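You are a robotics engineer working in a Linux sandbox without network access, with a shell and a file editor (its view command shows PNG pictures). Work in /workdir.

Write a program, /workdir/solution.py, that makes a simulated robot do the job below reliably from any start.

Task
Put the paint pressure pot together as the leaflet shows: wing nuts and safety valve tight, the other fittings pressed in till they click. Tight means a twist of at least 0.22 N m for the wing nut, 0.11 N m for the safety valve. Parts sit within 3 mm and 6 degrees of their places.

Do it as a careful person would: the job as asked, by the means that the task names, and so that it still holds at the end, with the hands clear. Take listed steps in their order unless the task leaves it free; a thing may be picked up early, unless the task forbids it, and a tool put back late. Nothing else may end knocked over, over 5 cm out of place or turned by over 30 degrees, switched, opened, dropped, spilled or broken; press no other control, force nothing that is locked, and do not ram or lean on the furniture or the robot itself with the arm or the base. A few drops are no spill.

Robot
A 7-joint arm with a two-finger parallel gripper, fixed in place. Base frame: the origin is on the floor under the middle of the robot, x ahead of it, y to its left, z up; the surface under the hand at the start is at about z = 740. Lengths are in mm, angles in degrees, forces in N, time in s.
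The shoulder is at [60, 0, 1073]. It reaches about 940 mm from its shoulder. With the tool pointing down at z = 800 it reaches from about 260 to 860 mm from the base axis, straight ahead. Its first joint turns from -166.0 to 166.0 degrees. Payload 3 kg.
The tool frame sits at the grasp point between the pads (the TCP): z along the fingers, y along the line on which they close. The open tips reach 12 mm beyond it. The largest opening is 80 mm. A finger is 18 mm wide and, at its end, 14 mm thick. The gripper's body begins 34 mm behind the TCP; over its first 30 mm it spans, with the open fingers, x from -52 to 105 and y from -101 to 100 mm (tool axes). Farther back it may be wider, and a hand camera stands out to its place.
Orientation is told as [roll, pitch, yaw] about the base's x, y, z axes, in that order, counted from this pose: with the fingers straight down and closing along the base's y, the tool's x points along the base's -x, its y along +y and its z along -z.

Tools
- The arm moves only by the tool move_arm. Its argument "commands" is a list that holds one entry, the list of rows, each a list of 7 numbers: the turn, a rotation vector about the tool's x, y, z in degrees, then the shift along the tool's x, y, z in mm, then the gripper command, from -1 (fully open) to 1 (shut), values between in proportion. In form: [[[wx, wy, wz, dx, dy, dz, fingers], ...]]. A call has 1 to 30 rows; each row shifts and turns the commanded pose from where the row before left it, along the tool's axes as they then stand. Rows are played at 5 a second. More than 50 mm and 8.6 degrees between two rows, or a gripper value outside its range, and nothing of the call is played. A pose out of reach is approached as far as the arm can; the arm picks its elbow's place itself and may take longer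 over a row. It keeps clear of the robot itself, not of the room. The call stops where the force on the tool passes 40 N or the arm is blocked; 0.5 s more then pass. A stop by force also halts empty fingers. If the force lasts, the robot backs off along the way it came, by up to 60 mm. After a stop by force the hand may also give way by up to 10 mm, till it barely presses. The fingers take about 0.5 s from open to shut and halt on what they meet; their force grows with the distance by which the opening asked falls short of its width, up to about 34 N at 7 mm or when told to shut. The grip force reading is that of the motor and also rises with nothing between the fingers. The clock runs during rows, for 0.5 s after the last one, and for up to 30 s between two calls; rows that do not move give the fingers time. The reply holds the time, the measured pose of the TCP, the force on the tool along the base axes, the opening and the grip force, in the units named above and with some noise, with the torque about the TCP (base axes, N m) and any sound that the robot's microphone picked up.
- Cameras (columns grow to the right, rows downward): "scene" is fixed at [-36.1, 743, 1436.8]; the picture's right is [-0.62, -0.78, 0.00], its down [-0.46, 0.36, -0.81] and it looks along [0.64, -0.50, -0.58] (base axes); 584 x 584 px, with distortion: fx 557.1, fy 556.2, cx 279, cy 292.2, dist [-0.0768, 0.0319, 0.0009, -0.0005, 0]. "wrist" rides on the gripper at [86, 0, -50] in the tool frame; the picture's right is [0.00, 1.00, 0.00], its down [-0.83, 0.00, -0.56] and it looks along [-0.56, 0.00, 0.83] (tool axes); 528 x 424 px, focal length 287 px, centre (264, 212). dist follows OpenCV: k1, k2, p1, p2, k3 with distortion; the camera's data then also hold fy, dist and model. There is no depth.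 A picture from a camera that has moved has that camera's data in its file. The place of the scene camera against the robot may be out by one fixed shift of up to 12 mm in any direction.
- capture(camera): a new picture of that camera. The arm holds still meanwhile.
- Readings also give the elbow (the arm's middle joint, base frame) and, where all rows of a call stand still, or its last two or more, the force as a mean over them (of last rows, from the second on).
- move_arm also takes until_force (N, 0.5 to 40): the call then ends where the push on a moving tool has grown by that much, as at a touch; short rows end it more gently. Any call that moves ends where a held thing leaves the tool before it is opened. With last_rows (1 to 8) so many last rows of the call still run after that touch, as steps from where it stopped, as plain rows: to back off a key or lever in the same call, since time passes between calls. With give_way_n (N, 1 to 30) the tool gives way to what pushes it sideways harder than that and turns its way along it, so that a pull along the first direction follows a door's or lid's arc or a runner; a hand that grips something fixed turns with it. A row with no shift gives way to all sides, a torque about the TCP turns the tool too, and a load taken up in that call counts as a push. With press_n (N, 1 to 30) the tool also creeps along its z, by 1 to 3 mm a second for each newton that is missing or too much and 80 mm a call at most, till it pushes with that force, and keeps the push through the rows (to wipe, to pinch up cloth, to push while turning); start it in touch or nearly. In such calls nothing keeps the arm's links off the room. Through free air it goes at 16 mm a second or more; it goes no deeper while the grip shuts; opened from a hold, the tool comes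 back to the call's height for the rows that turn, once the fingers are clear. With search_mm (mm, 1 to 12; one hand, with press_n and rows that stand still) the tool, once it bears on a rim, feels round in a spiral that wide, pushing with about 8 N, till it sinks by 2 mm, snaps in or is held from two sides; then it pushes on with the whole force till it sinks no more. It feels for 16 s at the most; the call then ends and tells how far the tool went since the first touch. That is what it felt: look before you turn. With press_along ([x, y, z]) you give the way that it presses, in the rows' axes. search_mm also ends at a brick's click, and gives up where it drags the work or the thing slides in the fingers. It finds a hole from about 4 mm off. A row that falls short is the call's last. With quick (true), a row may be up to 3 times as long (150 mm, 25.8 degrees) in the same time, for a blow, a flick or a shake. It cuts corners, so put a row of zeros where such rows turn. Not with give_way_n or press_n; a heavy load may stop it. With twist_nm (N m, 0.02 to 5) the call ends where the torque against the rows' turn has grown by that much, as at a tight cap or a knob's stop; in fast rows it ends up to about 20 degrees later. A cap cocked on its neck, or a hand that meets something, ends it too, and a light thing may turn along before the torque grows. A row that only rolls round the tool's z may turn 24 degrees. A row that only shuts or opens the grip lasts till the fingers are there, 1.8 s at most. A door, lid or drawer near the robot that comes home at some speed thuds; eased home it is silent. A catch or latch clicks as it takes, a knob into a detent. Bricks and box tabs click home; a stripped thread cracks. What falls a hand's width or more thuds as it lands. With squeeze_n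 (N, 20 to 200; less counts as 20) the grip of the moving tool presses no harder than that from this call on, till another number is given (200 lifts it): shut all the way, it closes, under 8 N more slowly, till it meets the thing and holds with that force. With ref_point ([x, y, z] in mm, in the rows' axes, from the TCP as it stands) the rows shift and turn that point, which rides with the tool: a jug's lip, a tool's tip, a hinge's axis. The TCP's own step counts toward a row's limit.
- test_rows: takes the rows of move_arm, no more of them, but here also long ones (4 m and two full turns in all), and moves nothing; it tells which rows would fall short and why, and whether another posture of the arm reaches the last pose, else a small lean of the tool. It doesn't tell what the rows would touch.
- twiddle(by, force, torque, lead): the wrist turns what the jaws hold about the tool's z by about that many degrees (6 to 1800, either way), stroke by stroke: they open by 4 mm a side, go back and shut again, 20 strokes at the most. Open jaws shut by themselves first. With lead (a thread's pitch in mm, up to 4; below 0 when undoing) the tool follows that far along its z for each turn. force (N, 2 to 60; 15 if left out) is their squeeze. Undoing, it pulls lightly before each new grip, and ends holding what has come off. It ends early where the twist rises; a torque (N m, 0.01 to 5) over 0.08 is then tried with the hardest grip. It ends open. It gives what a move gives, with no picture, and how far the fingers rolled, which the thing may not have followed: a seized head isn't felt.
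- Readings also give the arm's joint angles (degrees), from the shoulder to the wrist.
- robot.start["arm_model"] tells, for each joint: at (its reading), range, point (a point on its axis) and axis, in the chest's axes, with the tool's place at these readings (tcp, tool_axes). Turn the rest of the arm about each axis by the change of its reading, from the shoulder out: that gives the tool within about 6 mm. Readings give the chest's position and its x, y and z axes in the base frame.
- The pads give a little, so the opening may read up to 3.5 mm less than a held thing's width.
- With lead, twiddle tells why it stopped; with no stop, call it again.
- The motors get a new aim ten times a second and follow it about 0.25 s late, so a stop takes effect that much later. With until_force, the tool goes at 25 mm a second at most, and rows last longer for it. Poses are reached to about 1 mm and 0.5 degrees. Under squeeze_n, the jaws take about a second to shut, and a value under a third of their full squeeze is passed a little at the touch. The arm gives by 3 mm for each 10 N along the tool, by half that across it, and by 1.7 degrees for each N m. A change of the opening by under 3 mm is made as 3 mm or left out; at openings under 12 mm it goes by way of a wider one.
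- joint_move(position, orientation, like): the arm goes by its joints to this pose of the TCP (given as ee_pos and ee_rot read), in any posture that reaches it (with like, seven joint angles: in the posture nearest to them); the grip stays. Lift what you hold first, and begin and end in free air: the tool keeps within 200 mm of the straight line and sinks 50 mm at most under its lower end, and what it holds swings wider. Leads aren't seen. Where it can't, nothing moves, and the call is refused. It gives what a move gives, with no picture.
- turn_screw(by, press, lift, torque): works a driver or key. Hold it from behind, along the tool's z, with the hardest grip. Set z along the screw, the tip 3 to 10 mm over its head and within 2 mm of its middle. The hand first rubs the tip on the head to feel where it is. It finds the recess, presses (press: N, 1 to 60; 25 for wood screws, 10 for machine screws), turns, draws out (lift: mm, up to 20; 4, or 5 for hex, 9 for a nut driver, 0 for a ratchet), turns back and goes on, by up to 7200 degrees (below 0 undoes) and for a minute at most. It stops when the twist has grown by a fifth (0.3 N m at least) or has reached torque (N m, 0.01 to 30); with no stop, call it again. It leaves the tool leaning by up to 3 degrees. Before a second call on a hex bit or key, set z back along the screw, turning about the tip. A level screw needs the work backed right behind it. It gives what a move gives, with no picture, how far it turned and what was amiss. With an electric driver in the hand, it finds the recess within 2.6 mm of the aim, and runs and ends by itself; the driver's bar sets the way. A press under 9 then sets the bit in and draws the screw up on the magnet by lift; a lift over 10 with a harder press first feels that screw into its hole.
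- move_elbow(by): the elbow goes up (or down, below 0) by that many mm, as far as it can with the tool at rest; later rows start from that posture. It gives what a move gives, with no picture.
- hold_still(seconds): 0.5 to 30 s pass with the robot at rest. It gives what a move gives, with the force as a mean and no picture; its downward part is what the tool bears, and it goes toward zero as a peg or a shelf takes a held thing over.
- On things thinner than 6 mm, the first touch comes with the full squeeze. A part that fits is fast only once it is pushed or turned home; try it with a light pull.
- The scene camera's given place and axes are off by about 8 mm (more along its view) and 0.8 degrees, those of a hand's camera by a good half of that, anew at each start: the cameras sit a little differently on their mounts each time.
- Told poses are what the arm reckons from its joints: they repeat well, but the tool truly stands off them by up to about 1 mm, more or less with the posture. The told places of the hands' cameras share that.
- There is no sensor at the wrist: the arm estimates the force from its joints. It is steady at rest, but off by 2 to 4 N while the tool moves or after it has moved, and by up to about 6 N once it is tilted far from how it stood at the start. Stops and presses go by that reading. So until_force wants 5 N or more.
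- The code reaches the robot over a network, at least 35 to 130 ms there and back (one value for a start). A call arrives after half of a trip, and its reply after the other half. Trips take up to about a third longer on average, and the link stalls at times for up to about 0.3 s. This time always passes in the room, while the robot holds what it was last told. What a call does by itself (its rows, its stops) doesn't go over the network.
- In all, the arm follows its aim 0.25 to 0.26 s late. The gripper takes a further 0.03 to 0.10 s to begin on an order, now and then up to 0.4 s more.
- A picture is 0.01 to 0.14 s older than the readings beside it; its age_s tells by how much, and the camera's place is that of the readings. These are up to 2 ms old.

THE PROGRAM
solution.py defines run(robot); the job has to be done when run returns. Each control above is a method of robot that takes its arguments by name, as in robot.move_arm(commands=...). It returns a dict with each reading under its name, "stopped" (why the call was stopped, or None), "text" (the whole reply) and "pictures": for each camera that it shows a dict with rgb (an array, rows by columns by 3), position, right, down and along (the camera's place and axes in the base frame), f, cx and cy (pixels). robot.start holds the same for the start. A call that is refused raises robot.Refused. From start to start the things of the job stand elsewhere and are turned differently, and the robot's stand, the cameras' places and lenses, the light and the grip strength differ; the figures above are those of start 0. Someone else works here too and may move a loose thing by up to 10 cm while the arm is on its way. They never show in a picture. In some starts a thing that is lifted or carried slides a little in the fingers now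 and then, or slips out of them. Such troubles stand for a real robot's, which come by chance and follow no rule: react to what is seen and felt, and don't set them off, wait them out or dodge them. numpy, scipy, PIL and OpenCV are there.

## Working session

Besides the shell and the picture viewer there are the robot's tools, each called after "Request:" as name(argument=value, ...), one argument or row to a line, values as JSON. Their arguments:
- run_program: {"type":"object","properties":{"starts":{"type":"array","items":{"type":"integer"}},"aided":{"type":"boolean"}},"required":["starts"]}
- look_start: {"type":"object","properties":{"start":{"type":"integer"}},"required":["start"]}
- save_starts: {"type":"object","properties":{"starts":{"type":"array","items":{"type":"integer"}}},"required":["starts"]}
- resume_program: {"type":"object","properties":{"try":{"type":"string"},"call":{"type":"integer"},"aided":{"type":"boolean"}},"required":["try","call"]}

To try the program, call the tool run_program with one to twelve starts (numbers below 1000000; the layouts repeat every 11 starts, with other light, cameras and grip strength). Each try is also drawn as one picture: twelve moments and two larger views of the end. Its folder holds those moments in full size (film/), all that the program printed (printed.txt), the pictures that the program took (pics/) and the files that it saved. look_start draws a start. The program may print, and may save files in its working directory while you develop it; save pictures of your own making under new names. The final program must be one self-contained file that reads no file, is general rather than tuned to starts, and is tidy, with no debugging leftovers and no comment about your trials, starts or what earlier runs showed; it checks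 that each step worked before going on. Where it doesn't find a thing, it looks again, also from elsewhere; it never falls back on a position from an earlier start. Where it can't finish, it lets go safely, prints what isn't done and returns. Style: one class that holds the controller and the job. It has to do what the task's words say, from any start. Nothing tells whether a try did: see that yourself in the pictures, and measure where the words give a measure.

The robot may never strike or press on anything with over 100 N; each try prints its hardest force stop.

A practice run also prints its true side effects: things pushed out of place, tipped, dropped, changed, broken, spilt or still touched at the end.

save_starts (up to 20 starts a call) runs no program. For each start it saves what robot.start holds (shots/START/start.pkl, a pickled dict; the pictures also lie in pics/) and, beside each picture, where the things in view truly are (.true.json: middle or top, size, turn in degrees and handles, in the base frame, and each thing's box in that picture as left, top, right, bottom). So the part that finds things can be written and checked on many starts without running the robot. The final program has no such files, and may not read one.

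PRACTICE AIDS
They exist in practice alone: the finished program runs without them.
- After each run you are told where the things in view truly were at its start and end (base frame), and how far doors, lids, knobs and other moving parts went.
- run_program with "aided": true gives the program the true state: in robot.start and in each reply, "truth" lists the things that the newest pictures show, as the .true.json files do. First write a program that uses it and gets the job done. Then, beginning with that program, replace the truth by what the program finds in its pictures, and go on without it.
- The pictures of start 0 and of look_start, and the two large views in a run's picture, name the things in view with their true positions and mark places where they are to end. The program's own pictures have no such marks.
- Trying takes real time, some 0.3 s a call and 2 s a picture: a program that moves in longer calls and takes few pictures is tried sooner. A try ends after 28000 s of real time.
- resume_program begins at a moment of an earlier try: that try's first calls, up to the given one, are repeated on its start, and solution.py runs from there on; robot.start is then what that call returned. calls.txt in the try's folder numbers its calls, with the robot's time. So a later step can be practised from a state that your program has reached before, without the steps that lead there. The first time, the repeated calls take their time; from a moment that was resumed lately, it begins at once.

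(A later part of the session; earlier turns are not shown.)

```bash
cd /workdir; cat src/c_vision.py
```

```text
# ---------------------------------------------------------------- pictures


def make_view(picture):
    """A picture with its edges. Its screens are (shape, pose) pairs that always stand in its way."""
    rgb, focal = picture["rgb"], picture["f"]
    if picture.get("dist") is not None:
        lens = np.array([[focal, 0, picture["cx"]], [0, picture.get("fy", focal), picture["cy"]], [0, 0, 1]])
        ideal = lens.copy()
        ideal[1, 1] = focal
        rgb = cv2.undistort(rgb, lens, np.array(picture["dist"], float), None, ideal)
    pose = np.eye(4)
    left, _, right = np.linalg.svd(np.array([picture[axis] for axis in ("right", "down", "along")]).T)
    pose[:3, :3], pose[:3, 3] = left @ right, picture["position"]
    tone = cv2.GaussianBlur(np.sqrt(rgb.astype(np.float32) + 4), (0, 0), 0.8)
    dx, dy = cv2.Sobel(tone, cv2.CV_32F, 1, 0) / 8, cv2.Sobel(tone, cv2.CV_32F, 0, 1) / 8
    grain = float(np.median(np.sqrt((dx ** 2 + dy ** 2).sum(2))))
    return Record(rgb=rgb, focal=focal, centre=np.array([picture["cx"], picture["cy"]]) - 0.5,
                  size=np.array(rgb.shape[1::-1]), pose=pose, dx=dx, dy=dy,
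                  faint=max(0.12, 2.5 * grain), screens=[], maps={})


def project(view, points):
    local = (points - view.pose[:3, 3]) @ view.pose[:3, :3]
    depth = np.maximum(local[..., 2:], 1.0)
    return view.focal * local[..., :2] / depth + view.centre, depth[..., 0]


def in_picture(view, pixels, border=3):
    return ((pixels > border) & (pixels < view.size - 1 - border)).all(-1)


def in_sight(view, points, others=()):
    seen = in_picture(view, project(view, points)[0])
    for shape, pose in [*view.screens, *others]:
        back = inverse(pose)
        seen[seen] = ~hidden(shape, place(back, points[seen]), place(back, view.pose[:3, 3]))
    return seen


def contour(view, shape, pose, others=(), gap=4.0):
    """The edge points of a shape that show in a view, about gap pixels apart.

    Gives the points, their normals in the picture, and the share that nothing else hides.
    """
    eye = place(inverse(pose), view.pose[:3, 3])
    spacing = gap * norm(eye - shape[0].middle) / view.focal
    edges = [(points, tangents, points + solid.smooth * (points - eye))
             for solid in shape for points, tangents in solid_edges(solid, eye, spacing)]
    points, tangents, probes = (np.vstack(column) for column in zip(*edges))
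    front = ~hidden(shape, probes, eye)
    points, tangents = place(pose, points[front]), tangents[front] @ pose[:3, :3].T
    seen = in_sight(view, points, others)
    points, tangents = points[seen], tangents[seen]
    run = (project(view, points + 0.1 * tangents)[0] - project(view, points)[0]) * 10 * spacing / gap
    length = norm(run, axis=1)
    long = length > 0.25
    return points[long], (run[:, ::-1] * (1, -1))[long] / length[long, None], seen.mean() if len(seen) else 0.0


def nearest_edges(view, pixels, normals, span):
    """How far along its normal each pixel's best edge lies, within span, and how clear it is (0 to 1)."""
    steps = np.arange(-span - 0.5, span + 0.6, 0.5)
    spots = (pixels[:, None] + steps[:, None] * normals[:, None]).astype(np.float32)
    dx, dy = (cv2.remap(d, spots[..., 0], spots[..., 1], cv2.INTER_CUBIC) for d in (view.dx, view.dy))
    nx, ny = normals.T[:, :, None, None]
    across, along = norm(dx * nx + dy * ny, axis=2), norm(dx * ny - dy * nx, axis=2)
    before, middle, after = across[:, :-2], across[:, 1:-1], across[:, 2:]
    strength = np.maximum(across - 1.5 * along, 0)[:, 1:-1] * ((middle >= before) & (middle > after))
    clear = strength ** 2 / (strength ** 2 + view.faint ** 2)
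    merit = strength / (strength + 3 * view.faint) * np.exp(-0.5 * (steps[1:-1] / span) ** 2)
    best = np.arange(len(pixels)), merit.argmax(1)
    between = 0.25 * (before - after)[best] / np.minimum((before + after - 2 * middle)[best], -1e-6)
    return steps[1:-1][best[1]] + between.clip(-0.25, 0.25), clear[best]


def edge_equations(view, shape, pose, others, span):
    """Weighted equations that pull a shape's edges onto the picture's: points, slopes and misses."""
    points, normals, _ = contour(view, shape, pose, others, gap=3.0)
    if len(points) < 5:
        return np.zeros((0, 3)), np.zeros((0, 3)), np.zeros(0), np.zeros(0)
    pixels, depth = project(view, points)
    miss, clear = nearest_edges(view, pixels, normals, span)
    slope = np.column_stack([view.focal * normals, -(normals * (pixels - view.centre)).sum(1)]) / depth[:, None]
    return points, slope @ view.pose[:3, :3].T, miss, clear


def motion_rows(points, slope, about):
    """How the edges move in the picture as a body shifts (mm) and turns (degrees) about a point."""
    return np.hstack([slope, np.radians(np.cross(points - about, slope))])


def robust_step(rows, miss, clear, span, doubt, drift):
    """The change of the unknowns that best meets the edges, held back by doubt about their drift."""
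    step = np.zeros(rows.shape[1])
    stiffness = 1 / np.asarray(doubt, float) ** 2
    for scale in (span, span / 2, span / 4):
        weight = clear / (1 + ((miss - rows @ step) / max(scale, 0.35)) ** 2) / max(1.0, span / 2) ** 2
        step = np.linalg.solve(rows.T @ (rows * weight[:, None]) + np.diag(stiffness),
                               rows.T @ (weight * miss) - stiffness * drift)
    return step


def fit(views, shape, pose, doubt, others=(), spans=(5, 3, 2, 1.5, 1.5), axes=None):
    """The pose near the given one at which the shape best meets the views' edges.

    doubt tells how far the pose may be out: along each of the axes, then about each of them. These are given as a
    pose; by default they are the base's axes, drawn through the shape's middle.
    """
    axes = frame(*place(pose, shape[0].middle)) if axes is None else axes
    drift, pivot, axes = np.zeros(6), axes[:3, 3], np.kron(np.eye(2), axes[:3, :3])
    for span in spans:
        points, slope, miss, clear = (np.concatenate(column) for column in
                                      zip(*(edge_equations(view, shape, pose, others, span) for view in views)))
        step = robust_step(motion_rows(points, slope, pivot) @ axes, miss, clear, span, doubt, drift)
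        pose, drift = shifted(turned(pose, (axes @ step)[3:], pivot), (axes @ step)[:3]), drift + step
    return pose


def fit_mount(views, shape, poses):
    """How the camera sits on the hand, from the poses at which one upright thing showed in several views.

    Gives the camera's pose in the tool's axes and the thing's pose; the views are corrected.
    """
    pose = levelled(raised_to(mean_pose(poses), BOARD_HEIGHT))
    mount = mean_pose([inverse(view.tool) @ pose @ inverse(seen) @ view.pose for view, seen in zip(views, poses)])
    for span in (4, 3, 2, 1.5, 1.5):
        equations = []
        for view in views:
            view.pose = view.tool @ mount
            points, slope, miss, clear = edge_equations(view, shape, pose, (), span)
            camera = -motion_rows(points, slope, view.pose[:3, 3]) @ np.kron(np.eye(2), view.pose[:3, :3])
            equations.append((np.hstack([camera, motion_rows(points, slope, pose[:3, 3])[:, (0, 1, 5)]]), miss, clear))
        step = robust_step(*(np.concatenate(column) for column in zip(*equations)), span, [10] * 9, np.zeros(9))
        mount = mount @ shifted(turned(np.eye(4), step[3:6]), step[:3])
        pose = shifted(turned(pose, UP * step[8]), (*step[6:8], 0))
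    for view in views:
        view.pose = view.tool @ mount
    return mount, pose


def support(view, shape, pose, others=()):
    """The share of a shape's visible edges that the picture bears out, and the share that is visible."""
    points, normals, visible = contour(view, shape, pose, others, gap=2.0)
    if len(points) < 12:
        return 0.0, 0.0
    miss, clear = nearest_edges(view, project(view, points)[0], normals, 1.5)
    return float((clear * np.exp(-0.5 * (miss / 0.9) ** 2)).mean()), visible


def edge_maps(view, slack):
    """For eight edge directions, how well each pixel lies on such an edge, within slack pixels."""
    if slack not in view.maps:
        xx, xy, yy = (view.dx ** 2).sum(2), (view.dx * view.dy).sum(2), (view.dy ** 2).sum(2)
        power, direction = np.hypot(xx - yy, 2 * xy), np.arctan2(2 * xy, xx - yy)
        clear = power / (power + (2 * view.faint) ** 2)
        disc = cv2.getStructuringElement(cv2.MORPH_ELLIPSE, (2 * slack - 1,) * 2)
        maps = np.array([cv2.GaussianBlur(cv2.dilate(
            clear * np.maximum(np.cos(direction - k * np.pi / 4), 0).astype(np.float32) ** 2, disc), (0, 0), slack / 2)
            for k in range(8)])
        view.maps[slack] = maps - 0.6 * maps.mean(0)
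    return view.maps[slack]


def slide(view, shape, pose, shifts, others=(), slack=2, gap=5.0):
    """Tries a pose at each of the shifts; gives the best match and that pose."""
    points, normals, visible = contour(view, shape, pose, others, gap)
    if len(points) < 10 or visible < 0.25:
        return -1.0, pose
    keep = slice(None, None, 1 + len(points) // 150)
    direction = np.round(np.arctan2(normals[keep, 1], normals[keep, 0]) * 8 / np.pi).astype(int) % 8
    pixels = np.round(project(view, points[keep] + shifts[:, None])[0]).astype(int).clip(0, view.size - 1)
    match = edge_maps(view, slack)[direction, pixels[..., 1], pixels[..., 0]].mean(1)
    return float(match.max()), shifted(pose, shifts[match.argmax()])


def grid(reach, step):
    line = np.arange(-int(reach / step), int(reach / step) + 1) * step
    return at_height(np.stack(np.meshgrid(line, line), -1).reshape(-1, 2), 0)


def credit(views, shape, pose, others):
    """How well the views that show a shape bear it out, from 0 to 1; the nearer ones count more."""
    scores, visible = np.array([support(view, shape, pose, others) for view in views]).T
    weights = visible ** 2 / np.array([apart(view.pose, pose) for view in views]) ** 2
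    return float(scores @ weights / weights.sum()) if visible.max() > 0.3 else 0.0


def without(view, others):
    """A copy of a view with the edges of known things wiped out."""
    keep = np.ones(view.dx.shape[:2], np.uint8)
    for shape, pose in others:
        for pixel in project(view, contour(view, shape, pose, others, gap=2.0)[0])[0]:
            cv2.circle(keep, pixel.round().astype(int).tolist(), 2, 0, -1)
    return Record(**{**vars(view), "dx": view.dx * keep[..., None], "dy": view.dy * keep[..., None], "maps": {}})


def busy_ranges(view, points, size, others):
    """How far from the camera each point is; infinite where it is hidden or nothing shows round it."""
    pixels, depth = project(view, points)
    shown = in_sight(view, points, others) & in_picture(view, pixels, 12)
    if shown.any():
        window = int(2 * size * view.focal / np.median(depth[shown])) + 1
        busy = cv2.blur(edge_maps(view, 3).max(0), (window, window)) * window
        shown[shown] = busy[tuple(pixels[shown].astype(int).T[::-1])] > 3
    return np.where(shown, norm(points - view.pose[:3, 3], axis=1), np.inf)


def blueness(view):
    """How much blue each pixel shows for its green, as a share of what wood does."""
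    if "blue" not in view.maps:
        _, green, blue = cv2.GaussianBlur(view.rgb.astype(np.float32) + 6, (0, 0), 1.2).transpose(2, 0, 1)
        view.maps["blue"] = blue / green / np.percentile(blue / green, 10)
    return view.maps["blue"]


def colour_credit(view, kind, pose):
    """By how much the colour of a part's body speaks for it or against it."""
    body = SHAPES[kind][0]
    pixels = project(view, place(pose, body.middle + 0.92 * (body.skin - body.middle)))[0]
    pixels = tuple(pixels.round().astype(int).clip(0, view.size - 1).T[::-1])
    if kind in BRASS:
        return 1.25 if np.median(blueness(view)[pixels]) < 0.8 else 0.5
    green = view.rgb[..., 1]
    return 1.0 if np.median(green[pixels]) < MOST_GREEN.get(kind, 9) * np.percentile(green, 80) else 0.5


def best_of(found, count=None):
    return sorted(found, key=lambda pair: -pair[0])[:count]


def resting_matches(views, kind, poses, board, centre, reach, others):
    """Rough matches, as (match, pose), of a part that rests in one of the poses within reach of a point."""
    shape, middle = SHAPES[kind], place(poses[0], middle_of(kind))
    size = norm(skin_of(shape) - middle_of(kind), axis=1).max()
    step = (6 if size > 50 else 3.3) * np.clip(min(norm(view.pose[:3, 3] - centre) for view in views) / 300, 0.6, 1)
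    spots = grid(reach, step) + centre
    spots[:, 2] = ground_under(board, spots)
    spots = spots[np.isfinite(spots[:, 2]) & (place(inverse(board), spots)[:, 0] < 200)]
    ranges = np.array([busy_ranges(view, spots + middle, size, others) for view in views])
    shown = np.isfinite(ranges.min(0))
    tiles = np.column_stack([ranges.argmin(0), spots[:, :2] // (16 * step)]).astype(int)[shown]
    matches = []
    for tile in np.unique(tiles, axis=0):
        group = spots[shown][(tiles == tile).all(1)]
        spot = group[norm(group - group.mean(0), axis=1).argmin()]
        matches += best_of((slide(views[tile[0]], shape, shifted(pose, spot), group - spot, slack=3)
                            for pose in poses), 2)
    return matches


def brass_spots(views):
    """The points in space at which two views show a patch of brass, which has far less blue than wood."""
    rays, spots = [], []
    for view in views:
        _, _, patches, middles = cv2.connectedComponentsWithStats((blueness(view) < 0.65).astype(np.uint8))
        ways = at_height((middles[1:][patches[1:, cv2.CC_STAT_AREA] > 40] - view.centre) / view.focal, 1)
        rays += [(view.pose[:3, 3], way) for way in ways @ view.pose[:3, :3].T]
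    for (eye, way), (other_eye, other_way) in combinations(rays, 2):
        depths = np.linalg.lstsq(np.column_stack([way, -other_way]), other_eye - eye, rcond=None)[0]
        ends = np.array([eye + depths[0] * way, other_eye + depths[1] * other_way])
        if depths.min() > 60 and norm(ends[0] - ends[1]) < 8 and all(norm(ends.mean(0) - spot) > 6 for spot in spots):
            spots.append(ends.mean(0))
    return [spot for spot in spots if -15 < spot[2] - BOARD_HEIGHT < 250]


def brass_matches(views, kind, others):
    """Rough matches of a part with a brass head, however it leans."""
    turns = [frame(yaw=yaw, roll=over) @ frame(z=-BRASS[kind]) for over in range(0, 121, 6)
             for yaw in np.linspace(0, 360, 1 + int(60 * np.sin(np.radians(over))), endpoint=False)]
    matches = []
    for spot in brass_spots(views):
        seeing = [(view, grid(4, 2) @ view.pose[:3, :3].T) for view in views if in_sight(view, spot[None], others)[0]]
        if seeing and not touches([([cylinder(0.1, 0, 0.1)], frame(*spot))], others, 2):
            poses = [shifted(turn, spot) for turn in turns if spot[2] + turn[2, 3] > BOARD_HEIGHT - 20]
            matches += best_of(((np.mean([slide(view, SHAPES[kind], pose, shifts, slack=3)[0]
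                                          for view, shifts in seeing]), pose) for pose in poses), 3)
    return matches


def refine(views, kind, pose, others):
    """Fits a part from a rough match. Gives (credit, pose)."""
    shape = SHAPES[kind]
    near = [view for view in views if contour(view, shape, pose, others)[2] > 0.3] or views
    pose = fit(near, shape, pose, (5, 5, 2, 4, 4, 10), others, spans=(6, 4, 3))
    pose = fit(near, shape, pose, (5, 5, 5, 10, 10, 10), others, spans=(4, 3, 2, 1.5, 1.5))
    visible = max(contour(view, shape, pose, others)[2] for view in near)
    colour = max(colour_credit(view, kind, pose) for view in near)
    return credit(near, shape, pose, others) * min(1, visible / 0.8) * colour, pose


def find_bench(view, shoulder):
    """The board's pose from a wide view of the room, or None if the board doesn't show."""
    tries = []
    for spot in grid(900, 210) + (*shoulder[:2], BOARD_HEIGHT):
        if 350 < norm((spot - shoulder)[:2]) < 1000 and in_picture(view, project(view, spot)[0]):
            for yaw in heading(spot - shoulder) + np.arange(-72, 73, 4):
                tries.append(slide(view, BENCH, frame(*spot, yaw), grid(100, 10), slack=4, gap=12))
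    fits = [fit([view], BENCH, pose, (15, 15, 15, 1, 1, 3), spans=(10, 8, 5, 3, 2, 2))
            for _, pose in best_of(tries, 8)]
    scores = [support(view, BENCH, pose)[0] for pose in fits]
    if not fits or max(scores) < 0.4:
        return None
    pose = fits[int(np.argmax(scores))]
    return frame(*pose[:2, 3], BOARD_HEIGHT, heading(pose[:3, 0]))
```

```bash
cd /workdir; cat src/d_arm.py src/e_see.py
```

```text
# ---------------------------------------------------------------- the controller and the job


class PotAssembly:
    """Drives the arm and puts the pot together. A step that goes wrong raises RuntimeError and is tried anew."""

    def __init__(self, robot):
        self.robot = robot
        self.clicked = False
        self.note(robot.start)
        self.shoulder = np.add(robot.start["chest position"], robot.start["arm_model"]["point"][0])
        self.camera = inverse(self.tool) @ make_view(robot.start["pictures"]["wrist"]).pose
        self.width = 80.0
        self.board = None
        self.surveys = 0
        self.bare_spots, self.failed_grips = [], []
        self.pot = Record(kind="pot", pose=None)
        self.parts = [Record(kind=kind, pose=None, last_seen=None, placed=False, done=False, turned=0.0, **vars(how))
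                      for kind, how in LEAFLET]
        self.held = self.hold = None

    # ------------------------------------------------------------ moving

    def note(self, reply):
        self.reply = reply
        self.opening = reply["opening"]
        self.clicked |= any(sound in str(reply.get("heard")) for sound in ("snap", "click"))
        self.tool = frame(*reply["ee_pos"], *reply["ee_rot"][::-1]) @ FINGERS_DOWN

    def rows(self, poses):
        steps = [inverse(start) @ end for start, end in zip([self.tool, *poses], poses)]
        return [[float(value) for value in (*turn_of(step), *step[:3, 3], 1 - self.width / 40)] for step in steps]

    def play(self, poses, **options):
        """Goes through the poses, one to a row. Tells whether it got to the end."""
        for first in range(0, len(poses), 29):
            self.note(self.robot.move_arm(commands=[self.rows(poses[first:first + 29])], **options))
            if self.held and abs(self.opening - self.held.shut) < 0.9:
                lost, self.held = self.held, None
                lost.pose, lost.last_seen = None, place(self.tool @ self.hold, middle_of(lost.kind))
                raise RuntimeError(f"the {lost.kind} slipped out of the fingers")
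            if self.reply["stopped"]:
                return False
        return True

    def roll(self, angle, pace=23.0, **options):
        """Sets the fingers, then turns the tool about its own axis: clockwise from above for a positive angle."""
        count, grip = 1 + int(abs(angle) / pace), 1 - self.width / 40
        rows = [[0, 0, float(step), 0, 0, 0, grip] for step in [0] + [angle / count] * count]
        self.note(self.robot.move_arm(commands=[rows], **options))

    def azimuth(self, pose):
        return heading(pose[:3, 3] - self.shoulder)

    def posture(self, pose):
        """A tool pose as its place, its lean (a rotation vector) and the wrist's turn from straight ahead."""
        lean = swing(-UP, pose[:3, 2])
        twist = heading(-turned(pose, -lean)[:3, 0]) - self.azimuth(pose)
        return np.array([*pose[:3, 3], *lean, wrapped(twist - 45) + 45])

    def pose_of(self, posture):
        yaw = posture[6] + heading(posture[:3] - self.shoulder)
        return turned(pointing(*posture[:3], yaw), posture[3:6])

    def line(self, start, end, pace=40.0):
        """The rows' poses of a straight move, with the wrist turning the way that its range allows."""
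        first, last = self.posture(start), self.posture(end)
        turn = norm(last[3:6] - first[3:6]) + abs(last[6] - first[6])
        turn += 1.4 * abs(wrapped(self.azimuth(end) - self.azimuth(start)))
        count = 1 + int(max(apart(start, end) / pace, turn / 8))
        return [self.pose_of(posture) for posture in np.linspace(first, last, count + 1)[1:]]

    def wrist(self, pose):
        back = place(pose, (0, 0, -207))
        inward = place(inverse(pose), self.shoulder)[:2]
        return shifted(pose, back - pose[:3, 3] + pose[:3, :2] @ (88 * inward / norm(inward)))

    def in_reach(self, pose):
        """Whether the arm is long enough for a pose, and the wrist need neither turn too far nor bend backwards."""
        arm = self.wrist(pose)[:3, 3] - self.shoulder
        span, posture = norm(arm), self.posture(pose)
        if span > REACH or abs(posture[6] - 45) > 152 or norm(posture[3:6]) > 58:
            return False
        slope = np.arccos((span ** 2 + FOREARM ** 2 - UPPER_ARM ** 2) / (2 * span * FOREARM)) - np.arcsin(arm[2] / span)
        forearm = frame(yaw=heading(arm), pitch=np.degrees(slope) + FOREARM_CRANK)
        return pose[:3, 2] @ forearm[:3, 2] < -0.05

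    def drawn_in(self, pose):
        """The pose, moved towards the robot as far as the arm's length asks."""
        while norm(self.wrist(pose)[:3, 3] - self.shoulder) > REACH:
            pose = shifted(pose, -5 * frame(yaw=self.azimuth(pose))[:3, 0])
        return pose

    def bodies(self, *left_out):
        """The (shape, pose) of everything on the bench, but for what is held or left out."""
        things = [thing for thing in (self.pot, *self.parts)
                  if thing.pose is not None and not any(thing is other for other in (self.held, *left_out))]
        return [(BOARD + STANDS + ROOM, self.board), *((SHAPES[thing.kind], thing.pose) for thing in things)]

    def hand(self, pose, width, short=0.0):
        wrist = self.wrist(pose)
        to_elbow = self.shoulder + 300 * UP - wrist[:3, 3]
        forearm = shifted(wrist, 110 * to_elbow / norm(to_elbow))
        return [(fingers(round(width), short) + PALM, pose), (WRIST, wrist), (WRIST, forearm)]

    def has_room(self, pose, width, margin, *left_out):
        """Whether the hand fits there with that margin all round; only the fingertips may come nearer."""
        return not touches(self.hand(pose, width, margin), self.bodies(*left_out), margin)

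    def load(self, pose):
        return [(SHAPES[self.held.kind], pose @ self.hold)] if self.held else []

    def move(self, *goals, pace=40.0):
        """Straight moves through free air."""
        poses = [pose for start, end in zip([self.tool, *goals], goals) for pose in self.line(start, end, pace)]
        if not self.play(poses + poses[-1:]):
            raise RuntimeError(f"the arm was stopped: {self.reply['stopped']}")
        if apart(self.tool, goals[-1]) > 8:
            raise RuntimeError("the arm fell short")

    def unwind(self):
        """Where the elbow has wandered to the side, swings the arm back to its plain posture, high over the bench."""
        if abs(self.reply["joint angles"][2]) > 60:
            azimuth = self.azimuth(self.pot.pose)
            home = self.overhead(place(frame(*self.shoulder, azimuth), (520, 0, 0)), 1150, 45)
            self.play(self.line(self.tool, self.drawn_in(raised_to(self.tool, 1150))))
            self.note(self.robot.joint_move(position=home[:3, 3].tolist(), orientation=[0, 0, azimuth + 45],
                                            like=[azimuth, -5, 0, 115, 0, 70, -45]))

    def settle(self, goal, pace=40.0):
        """Moves to a pose in free air and takes out what the joints' friction leaves, at the foot of what is held."""
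        foot = self.hold if self.held else np.eye(4)
        for _ in range(4):
            if apart(self.tool @ foot, goal @ foot) < 0.7 and norm(turn_of(inverse(self.tool) @ goal)) < 0.8:
                break
            self.move(goal, pace=pace)

    def clear(self, pose):
        """Whether the hand, with what it holds, passes there well clear of everything."""
        return not touches(self.hand(pose, self.opening) + self.load(pose), self.bodies(), 15)

    def way_out(self, pose):
        """The way, from a pose on, by which the hand and its load get out from under the pot's flange; or none."""
        def meets(tool, others, margin):
            return touches(self.hand(tool, self.opening, margin) + self.load(tool), others, margin)

        way, outward = [pose], heading(pose[:3, 3] - self.pot.pose[:3, 3])
        steps = [6 * UP, *(frame(yaw=outward + aside, pitch=-rise)[:3, 0] * 6
                           for aside in (0, 40, -40, 70, -70) for rise in (45, 0))]
        while way and meets(way[-1], [(UNDER_FLANGE, self.pot.pose)], 0):
            way = next(([*way, shifted(way[-1], step)] for margin in (5, 2, 0) for step in steps
                        if not meets(shifted(way[-1], step), self.bodies(), margin)), [])
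        return way

    def travel(self, goal):
        """Goes up, across and down to a pose, high enough to pass over all that is on the way."""
        self.play(self.way_out(self.tool)[1:], until_force=15)
        self.unwind()
        way_in = self.way_out(goal)[::-1] or [goal]
        for height in np.arange(min(max(self.tool[2, 3], way_in[0][2, 3]), 1190), 1200, 20):
            up, over = (self.drawn_in(raised_to(pose, height)) for pose in (self.tool, way_in[0]))
            if all(self.clear(pose) for pose in self.line(up, over, 25)[:-1]):
                break
        self.move(up, over, *way_in)

    def creep(self, goal, pace=2.5, force=9):
        """Moves slowly to a pose. Tells whether it got there; a stop after which no force is left doesn't count."""
        before = np.array(self.reply["ft_force"])
        for _ in range(3):
            if self.play(self.line(self.tool, goal, pace), until_force=force):
                return True
            if norm(self.reply["ft_force"] - before) > 0.4 * force:
                break
        return False

    def set_fingers(self, width):
        self.width = float(np.clip(width, 0, 80))
        self.play([self.tool])

    # ------------------------------------------------------------ seeing

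    def look(self):
        view = make_view(self.robot.capture(camera="wrist")["pictures"]["wrist"])
        view.tool, view.pose = self.tool, self.tool @ self.camera
        view.screens = [(fingers(round(self.opening) - 1), view.tool), (PALM[:1], view.tool)]
        return view

    def overhead(self, point, height, twist=0.0):
        return self.drawn_in(self.pose_of(np.array([*point[:2], height, 0, 0, 0, twist])))

    def find_board(self):
        """Finds the board in the room, moving the hand aside and looking with its camera too if need be."""
        for azimuth in (0, 60, -30, 30, None):
            for camera in ("scene", "wrist"):
                board = find_bench(make_view(self.robot.capture(camera=camera)["pictures"][camera]), self.shoulder)
                if board is not None:
                    return board
            if azimuth is not None:
                self.move(self.overhead(place(frame(*self.shoulder, azimuth), (480, 0, 0)), 1180))
        raise RuntimeError("the board doesn't show")

    def calibrate(self):
        """Looks at the pot with the wrist turned all round, which shows how the camera sits on the hand."""
        board = self.find_board()
        self.move(self.overhead(board[:3, 3], self.tool[2, 3]), self.overhead(board[:3, 3], 1090))
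        view = self.look()
        board = slide(view, BENCH, board, grid(80, 5), slack=3)[1]
        board = fit([view], BENCH, board, (9, 9, 9, 1, 1, 3), spans=(10, 8, 5, 3, 2))
        board, shape, views, poses = levelled(raised_to(board, BOARD_HEIGHT)), SHAPES["pot"], [], []
        for aside, height, twist in ((0, 1030, -90), (-110, 1010, 0), (110, 1010, 0), (0, 1030, 90), (0, 1030, 180),
                                     (0, 960, 180), (0, 960, 0)):
            self.move(self.overhead(place(board, (0, aside, 0)), height, twist))
            views.append(self.look())
            pose = slide(views[-1], shape, board, grid(36, 2), slack=3)[1]
            poses.append(fit(views[-1:], shape, pose, (9, 9, 9, 1, 1, 3), spans=(10, 8, 5, 3, 2, 2)))
        mount, pot = fit_mount(views, shape, poses)
        if credit(views, shape, pot, ()) < 0.35:
            raise RuntimeError("the pot doesn't show clearly")
        self.camera, self.board, self.pot.pose = mount, pot, pot

    def loose(self):
        return [part for part in self.parts if not part.placed and part is not self.held]

    def unclaimed(self, part, pose):
        """Whether a part may be at this pose: no other is known to be there, and it wasn't sought there in vain."""
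        spots = [place(other.pose, middle_of(other.kind)) for other in self.parts
                 if other is not part and other.pose is not None]
        spots += [spot for kind, spot in self.bare_spots if kind == part.kind]
        return all(norm(place(pose, middle_of(part.kind)) - spot) > 15 for spot in spots)

    def hunt(self, part, views, centre, reach):
        """The likeliest poses of a part in the views, best first. Only nuts are thought to lie at the first look."""
        kind, others, matches = part.kind, self.bodies(part), []
        views = [without(view, others) for view in views]
        if kind in BRASS and self.surveys:
            matches += best_of(brass_matches(views, kind, others), 8)
        for lying in (False, True) if kind == "nut" or kind in LYING and self.surveys else (False,):
            rough = resting_matches(views, kind, resting_poses(kind, lying), self.board, centre, reach, others)
            matches += best_of(rough, 4 + int(reach / (30 if lying else 100)))
        found = [refine(views, kind, pose, others) for _, pose in matches]
        return best_of((score, pose) for score, pose in found if self.unclaimed(part, pose)
                       and not touches([(SHAPES[kind], shifted(pose, 4 * UP))], others[:1], -3))

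    def refit(self, part, views, pose, doubt):
        others = self.bodies(part)
        pose = fit(views, SHAPES[part.kind], pose, doubt, others)
        return credit(views, SHAPES[part.kind], pose, others), pose

    def survey(self):
        """Passes along the board, each time in another way, and finds all the loose parts anew."""
        x, yaw, height = ((-170, 0, 1000), (-60, 90, 1030), (-170, 0, 1000), (40, -60, 1030))[self.surveys % 4]
        views, found = [], {}
        for y in (-390, -130, 130, 390):
            self.travel(self.drawn_in(raised_to(self.board @ pointing(x, y, 0, yaw), height)))
            views.append(self.look())
        for part in self.loose():
            part.pose = None
        self.board = fit(views, BOARD, self.board, (2, 2, 0.01, 0.01, 0.01, 1), self.bodies()[1:])
        for part in self.loose():
            if part.kind in HOLDERS:
                score, pose = self.refit(part, views, self.board @ frame(*HOLDERS[part.kind]), (3, 3, 1, 1, 1, 3))
                part.pose = pose if score > 0.38 and self.unclaimed(part, pose) else None
        for part in sorted(self.loose(), key=lambda part: part.kind == "nut"):
            if part.pose is None:
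                if part.kind not in found:
                    found[part.kind] = self.hunt(part, views, self.board[:3, 3], 600)
                part.pose = next((pose for score, pose in found[part.kind]
                                  if score > 0.38 and self.unclaimed(part, pose)), None)
        self.surveys += 1

    def locate(self, part):
        """Looks at a part from where the hand is. Tells whether it is there."""
        views, centre = [self.look()], place(part.pose, middle_of(part.kind))
        found = [self.refit(part, views, part.pose, (3, 3, 1, 2, 2, 5))]
        if part.kind not in HOLDERS or found[0][0] < 0.55:
            found += self.hunt(part, views, centre, 20)
        score, part.pose = best_of(found)[0]
        if score < 0.4:
            part.pose, part.last_seen = None, centre
            self.bare_spots = [*self.bare_spots[-5:], (part.kind, centre)]
        return part.pose is not None

    def look_for(self, part):
        """Looks for a part that has gone: from three sides round the place where it was last, then all over."""
        if part.last_seen is not None:
            centre, part.last_seen, views = part.last_seen, None, []
            for twist in (0, 90, -90):
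                self.travel(self.drawn_in(self.overhead(centre, 1010, twist) @ frame(x=40)))
                views.append(self.look())
            part.pose = next((pose for score, pose in self.hunt(part, views, centre, 170) if score > 0.38), None)
        if part.pose is None:
            self.survey()
        if part.pose is None:
            self.bare_spots = self.bare_spots[1:]
            raise RuntimeError(f"the {part.kind} doesn't show anywhere")

    def look_at_hold(self, view):
        """Measures how the held part sits in the fingers; between the pads it can slide and swivel."""
        self.hold[1, 3] = np.sign(self.hold[1, 3]) * self.held.wall
        shape, others, thought = SHAPES[self.held.kind], self.bodies(), view.tool @ self.hold
        doubt = (3, 1, 0.3, 1, 3, 1) if self.held.wall else (2, 1, 1, 0.3, 3, 1)
        shifts = np.vstack([grid(15, 1.5)[:, (0, 2, 1)] + (0, y, 6) for y in (-1, 0, 1)]) @ view.tool[:3, :3].T
        swivels, spins = (range(-10, 11, 5), range(-9, 10, 3)) if self.held.kind == "lid" else (range(-30, 31, 5), [0])
        tries = [slide(view, shape, view.tool @ frame(pitch=swivel) @ self.hold @ frame(yaw=spin), shifts, others, gap=3)
                 for swivel, spin in product(swivels, spins)]
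        starts = [thought, *(pose for _, pose in best_of(tries, 3))]
        poses = [fit([view], shape, pose, doubt, others, axes=view.tool) for pose in starts]
        scores = [support(view, shape, pose, others)[0] - 0.08 * (index > 0) for index, pose in enumerate(poses)]
        if max(scores) < 0.25:
            raise RuntimeError(f"the {self.held.kind} doesn't show in the fingers")
        self.hold = inverse(view.tool) @ fit([view], shape, poses[np.argmax(scores)], doubt, others, (2, 1.5, 1.5),
                                             view.tool)
        return max(scores)

    def look_at_pot(self, view):
        """Follows the pot, with all that is on it, if it has shifted. The lid has a little play on its studs."""
        lid, fitted = self.part("lid"), [self.pot, *(part for part in self.parts if part.placed)]
        on_studs = [self.pot, *(part for part in fitted if part.kind == "nut")]
        groups = ((lid, fitted, 1), (self.pot, on_studs, 0.4)) if lid.placed else ((self.pot, fitted, 1),)
        for base, riders, doubt in groups:
            others = self.bodies(base) + self.load(view.tool)
            pose = fit([view], SHAPES[base.kind], base.pose, (doubt, doubt, 0.01, 0.01, 0.01, doubt ** 3), others)
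            score, visible = support(view, SHAPES[base.kind], pose, others)
            if score > 0.4 and visible > 0.1:
                shift = pose @ inverse(base.pose)
                for thing in riders:
                    thing.pose = shift @ thing.pose

    def part(self, kind):
        return self.pot if kind == "pot" else next(part for part in self.parts if part.kind == kind)
```

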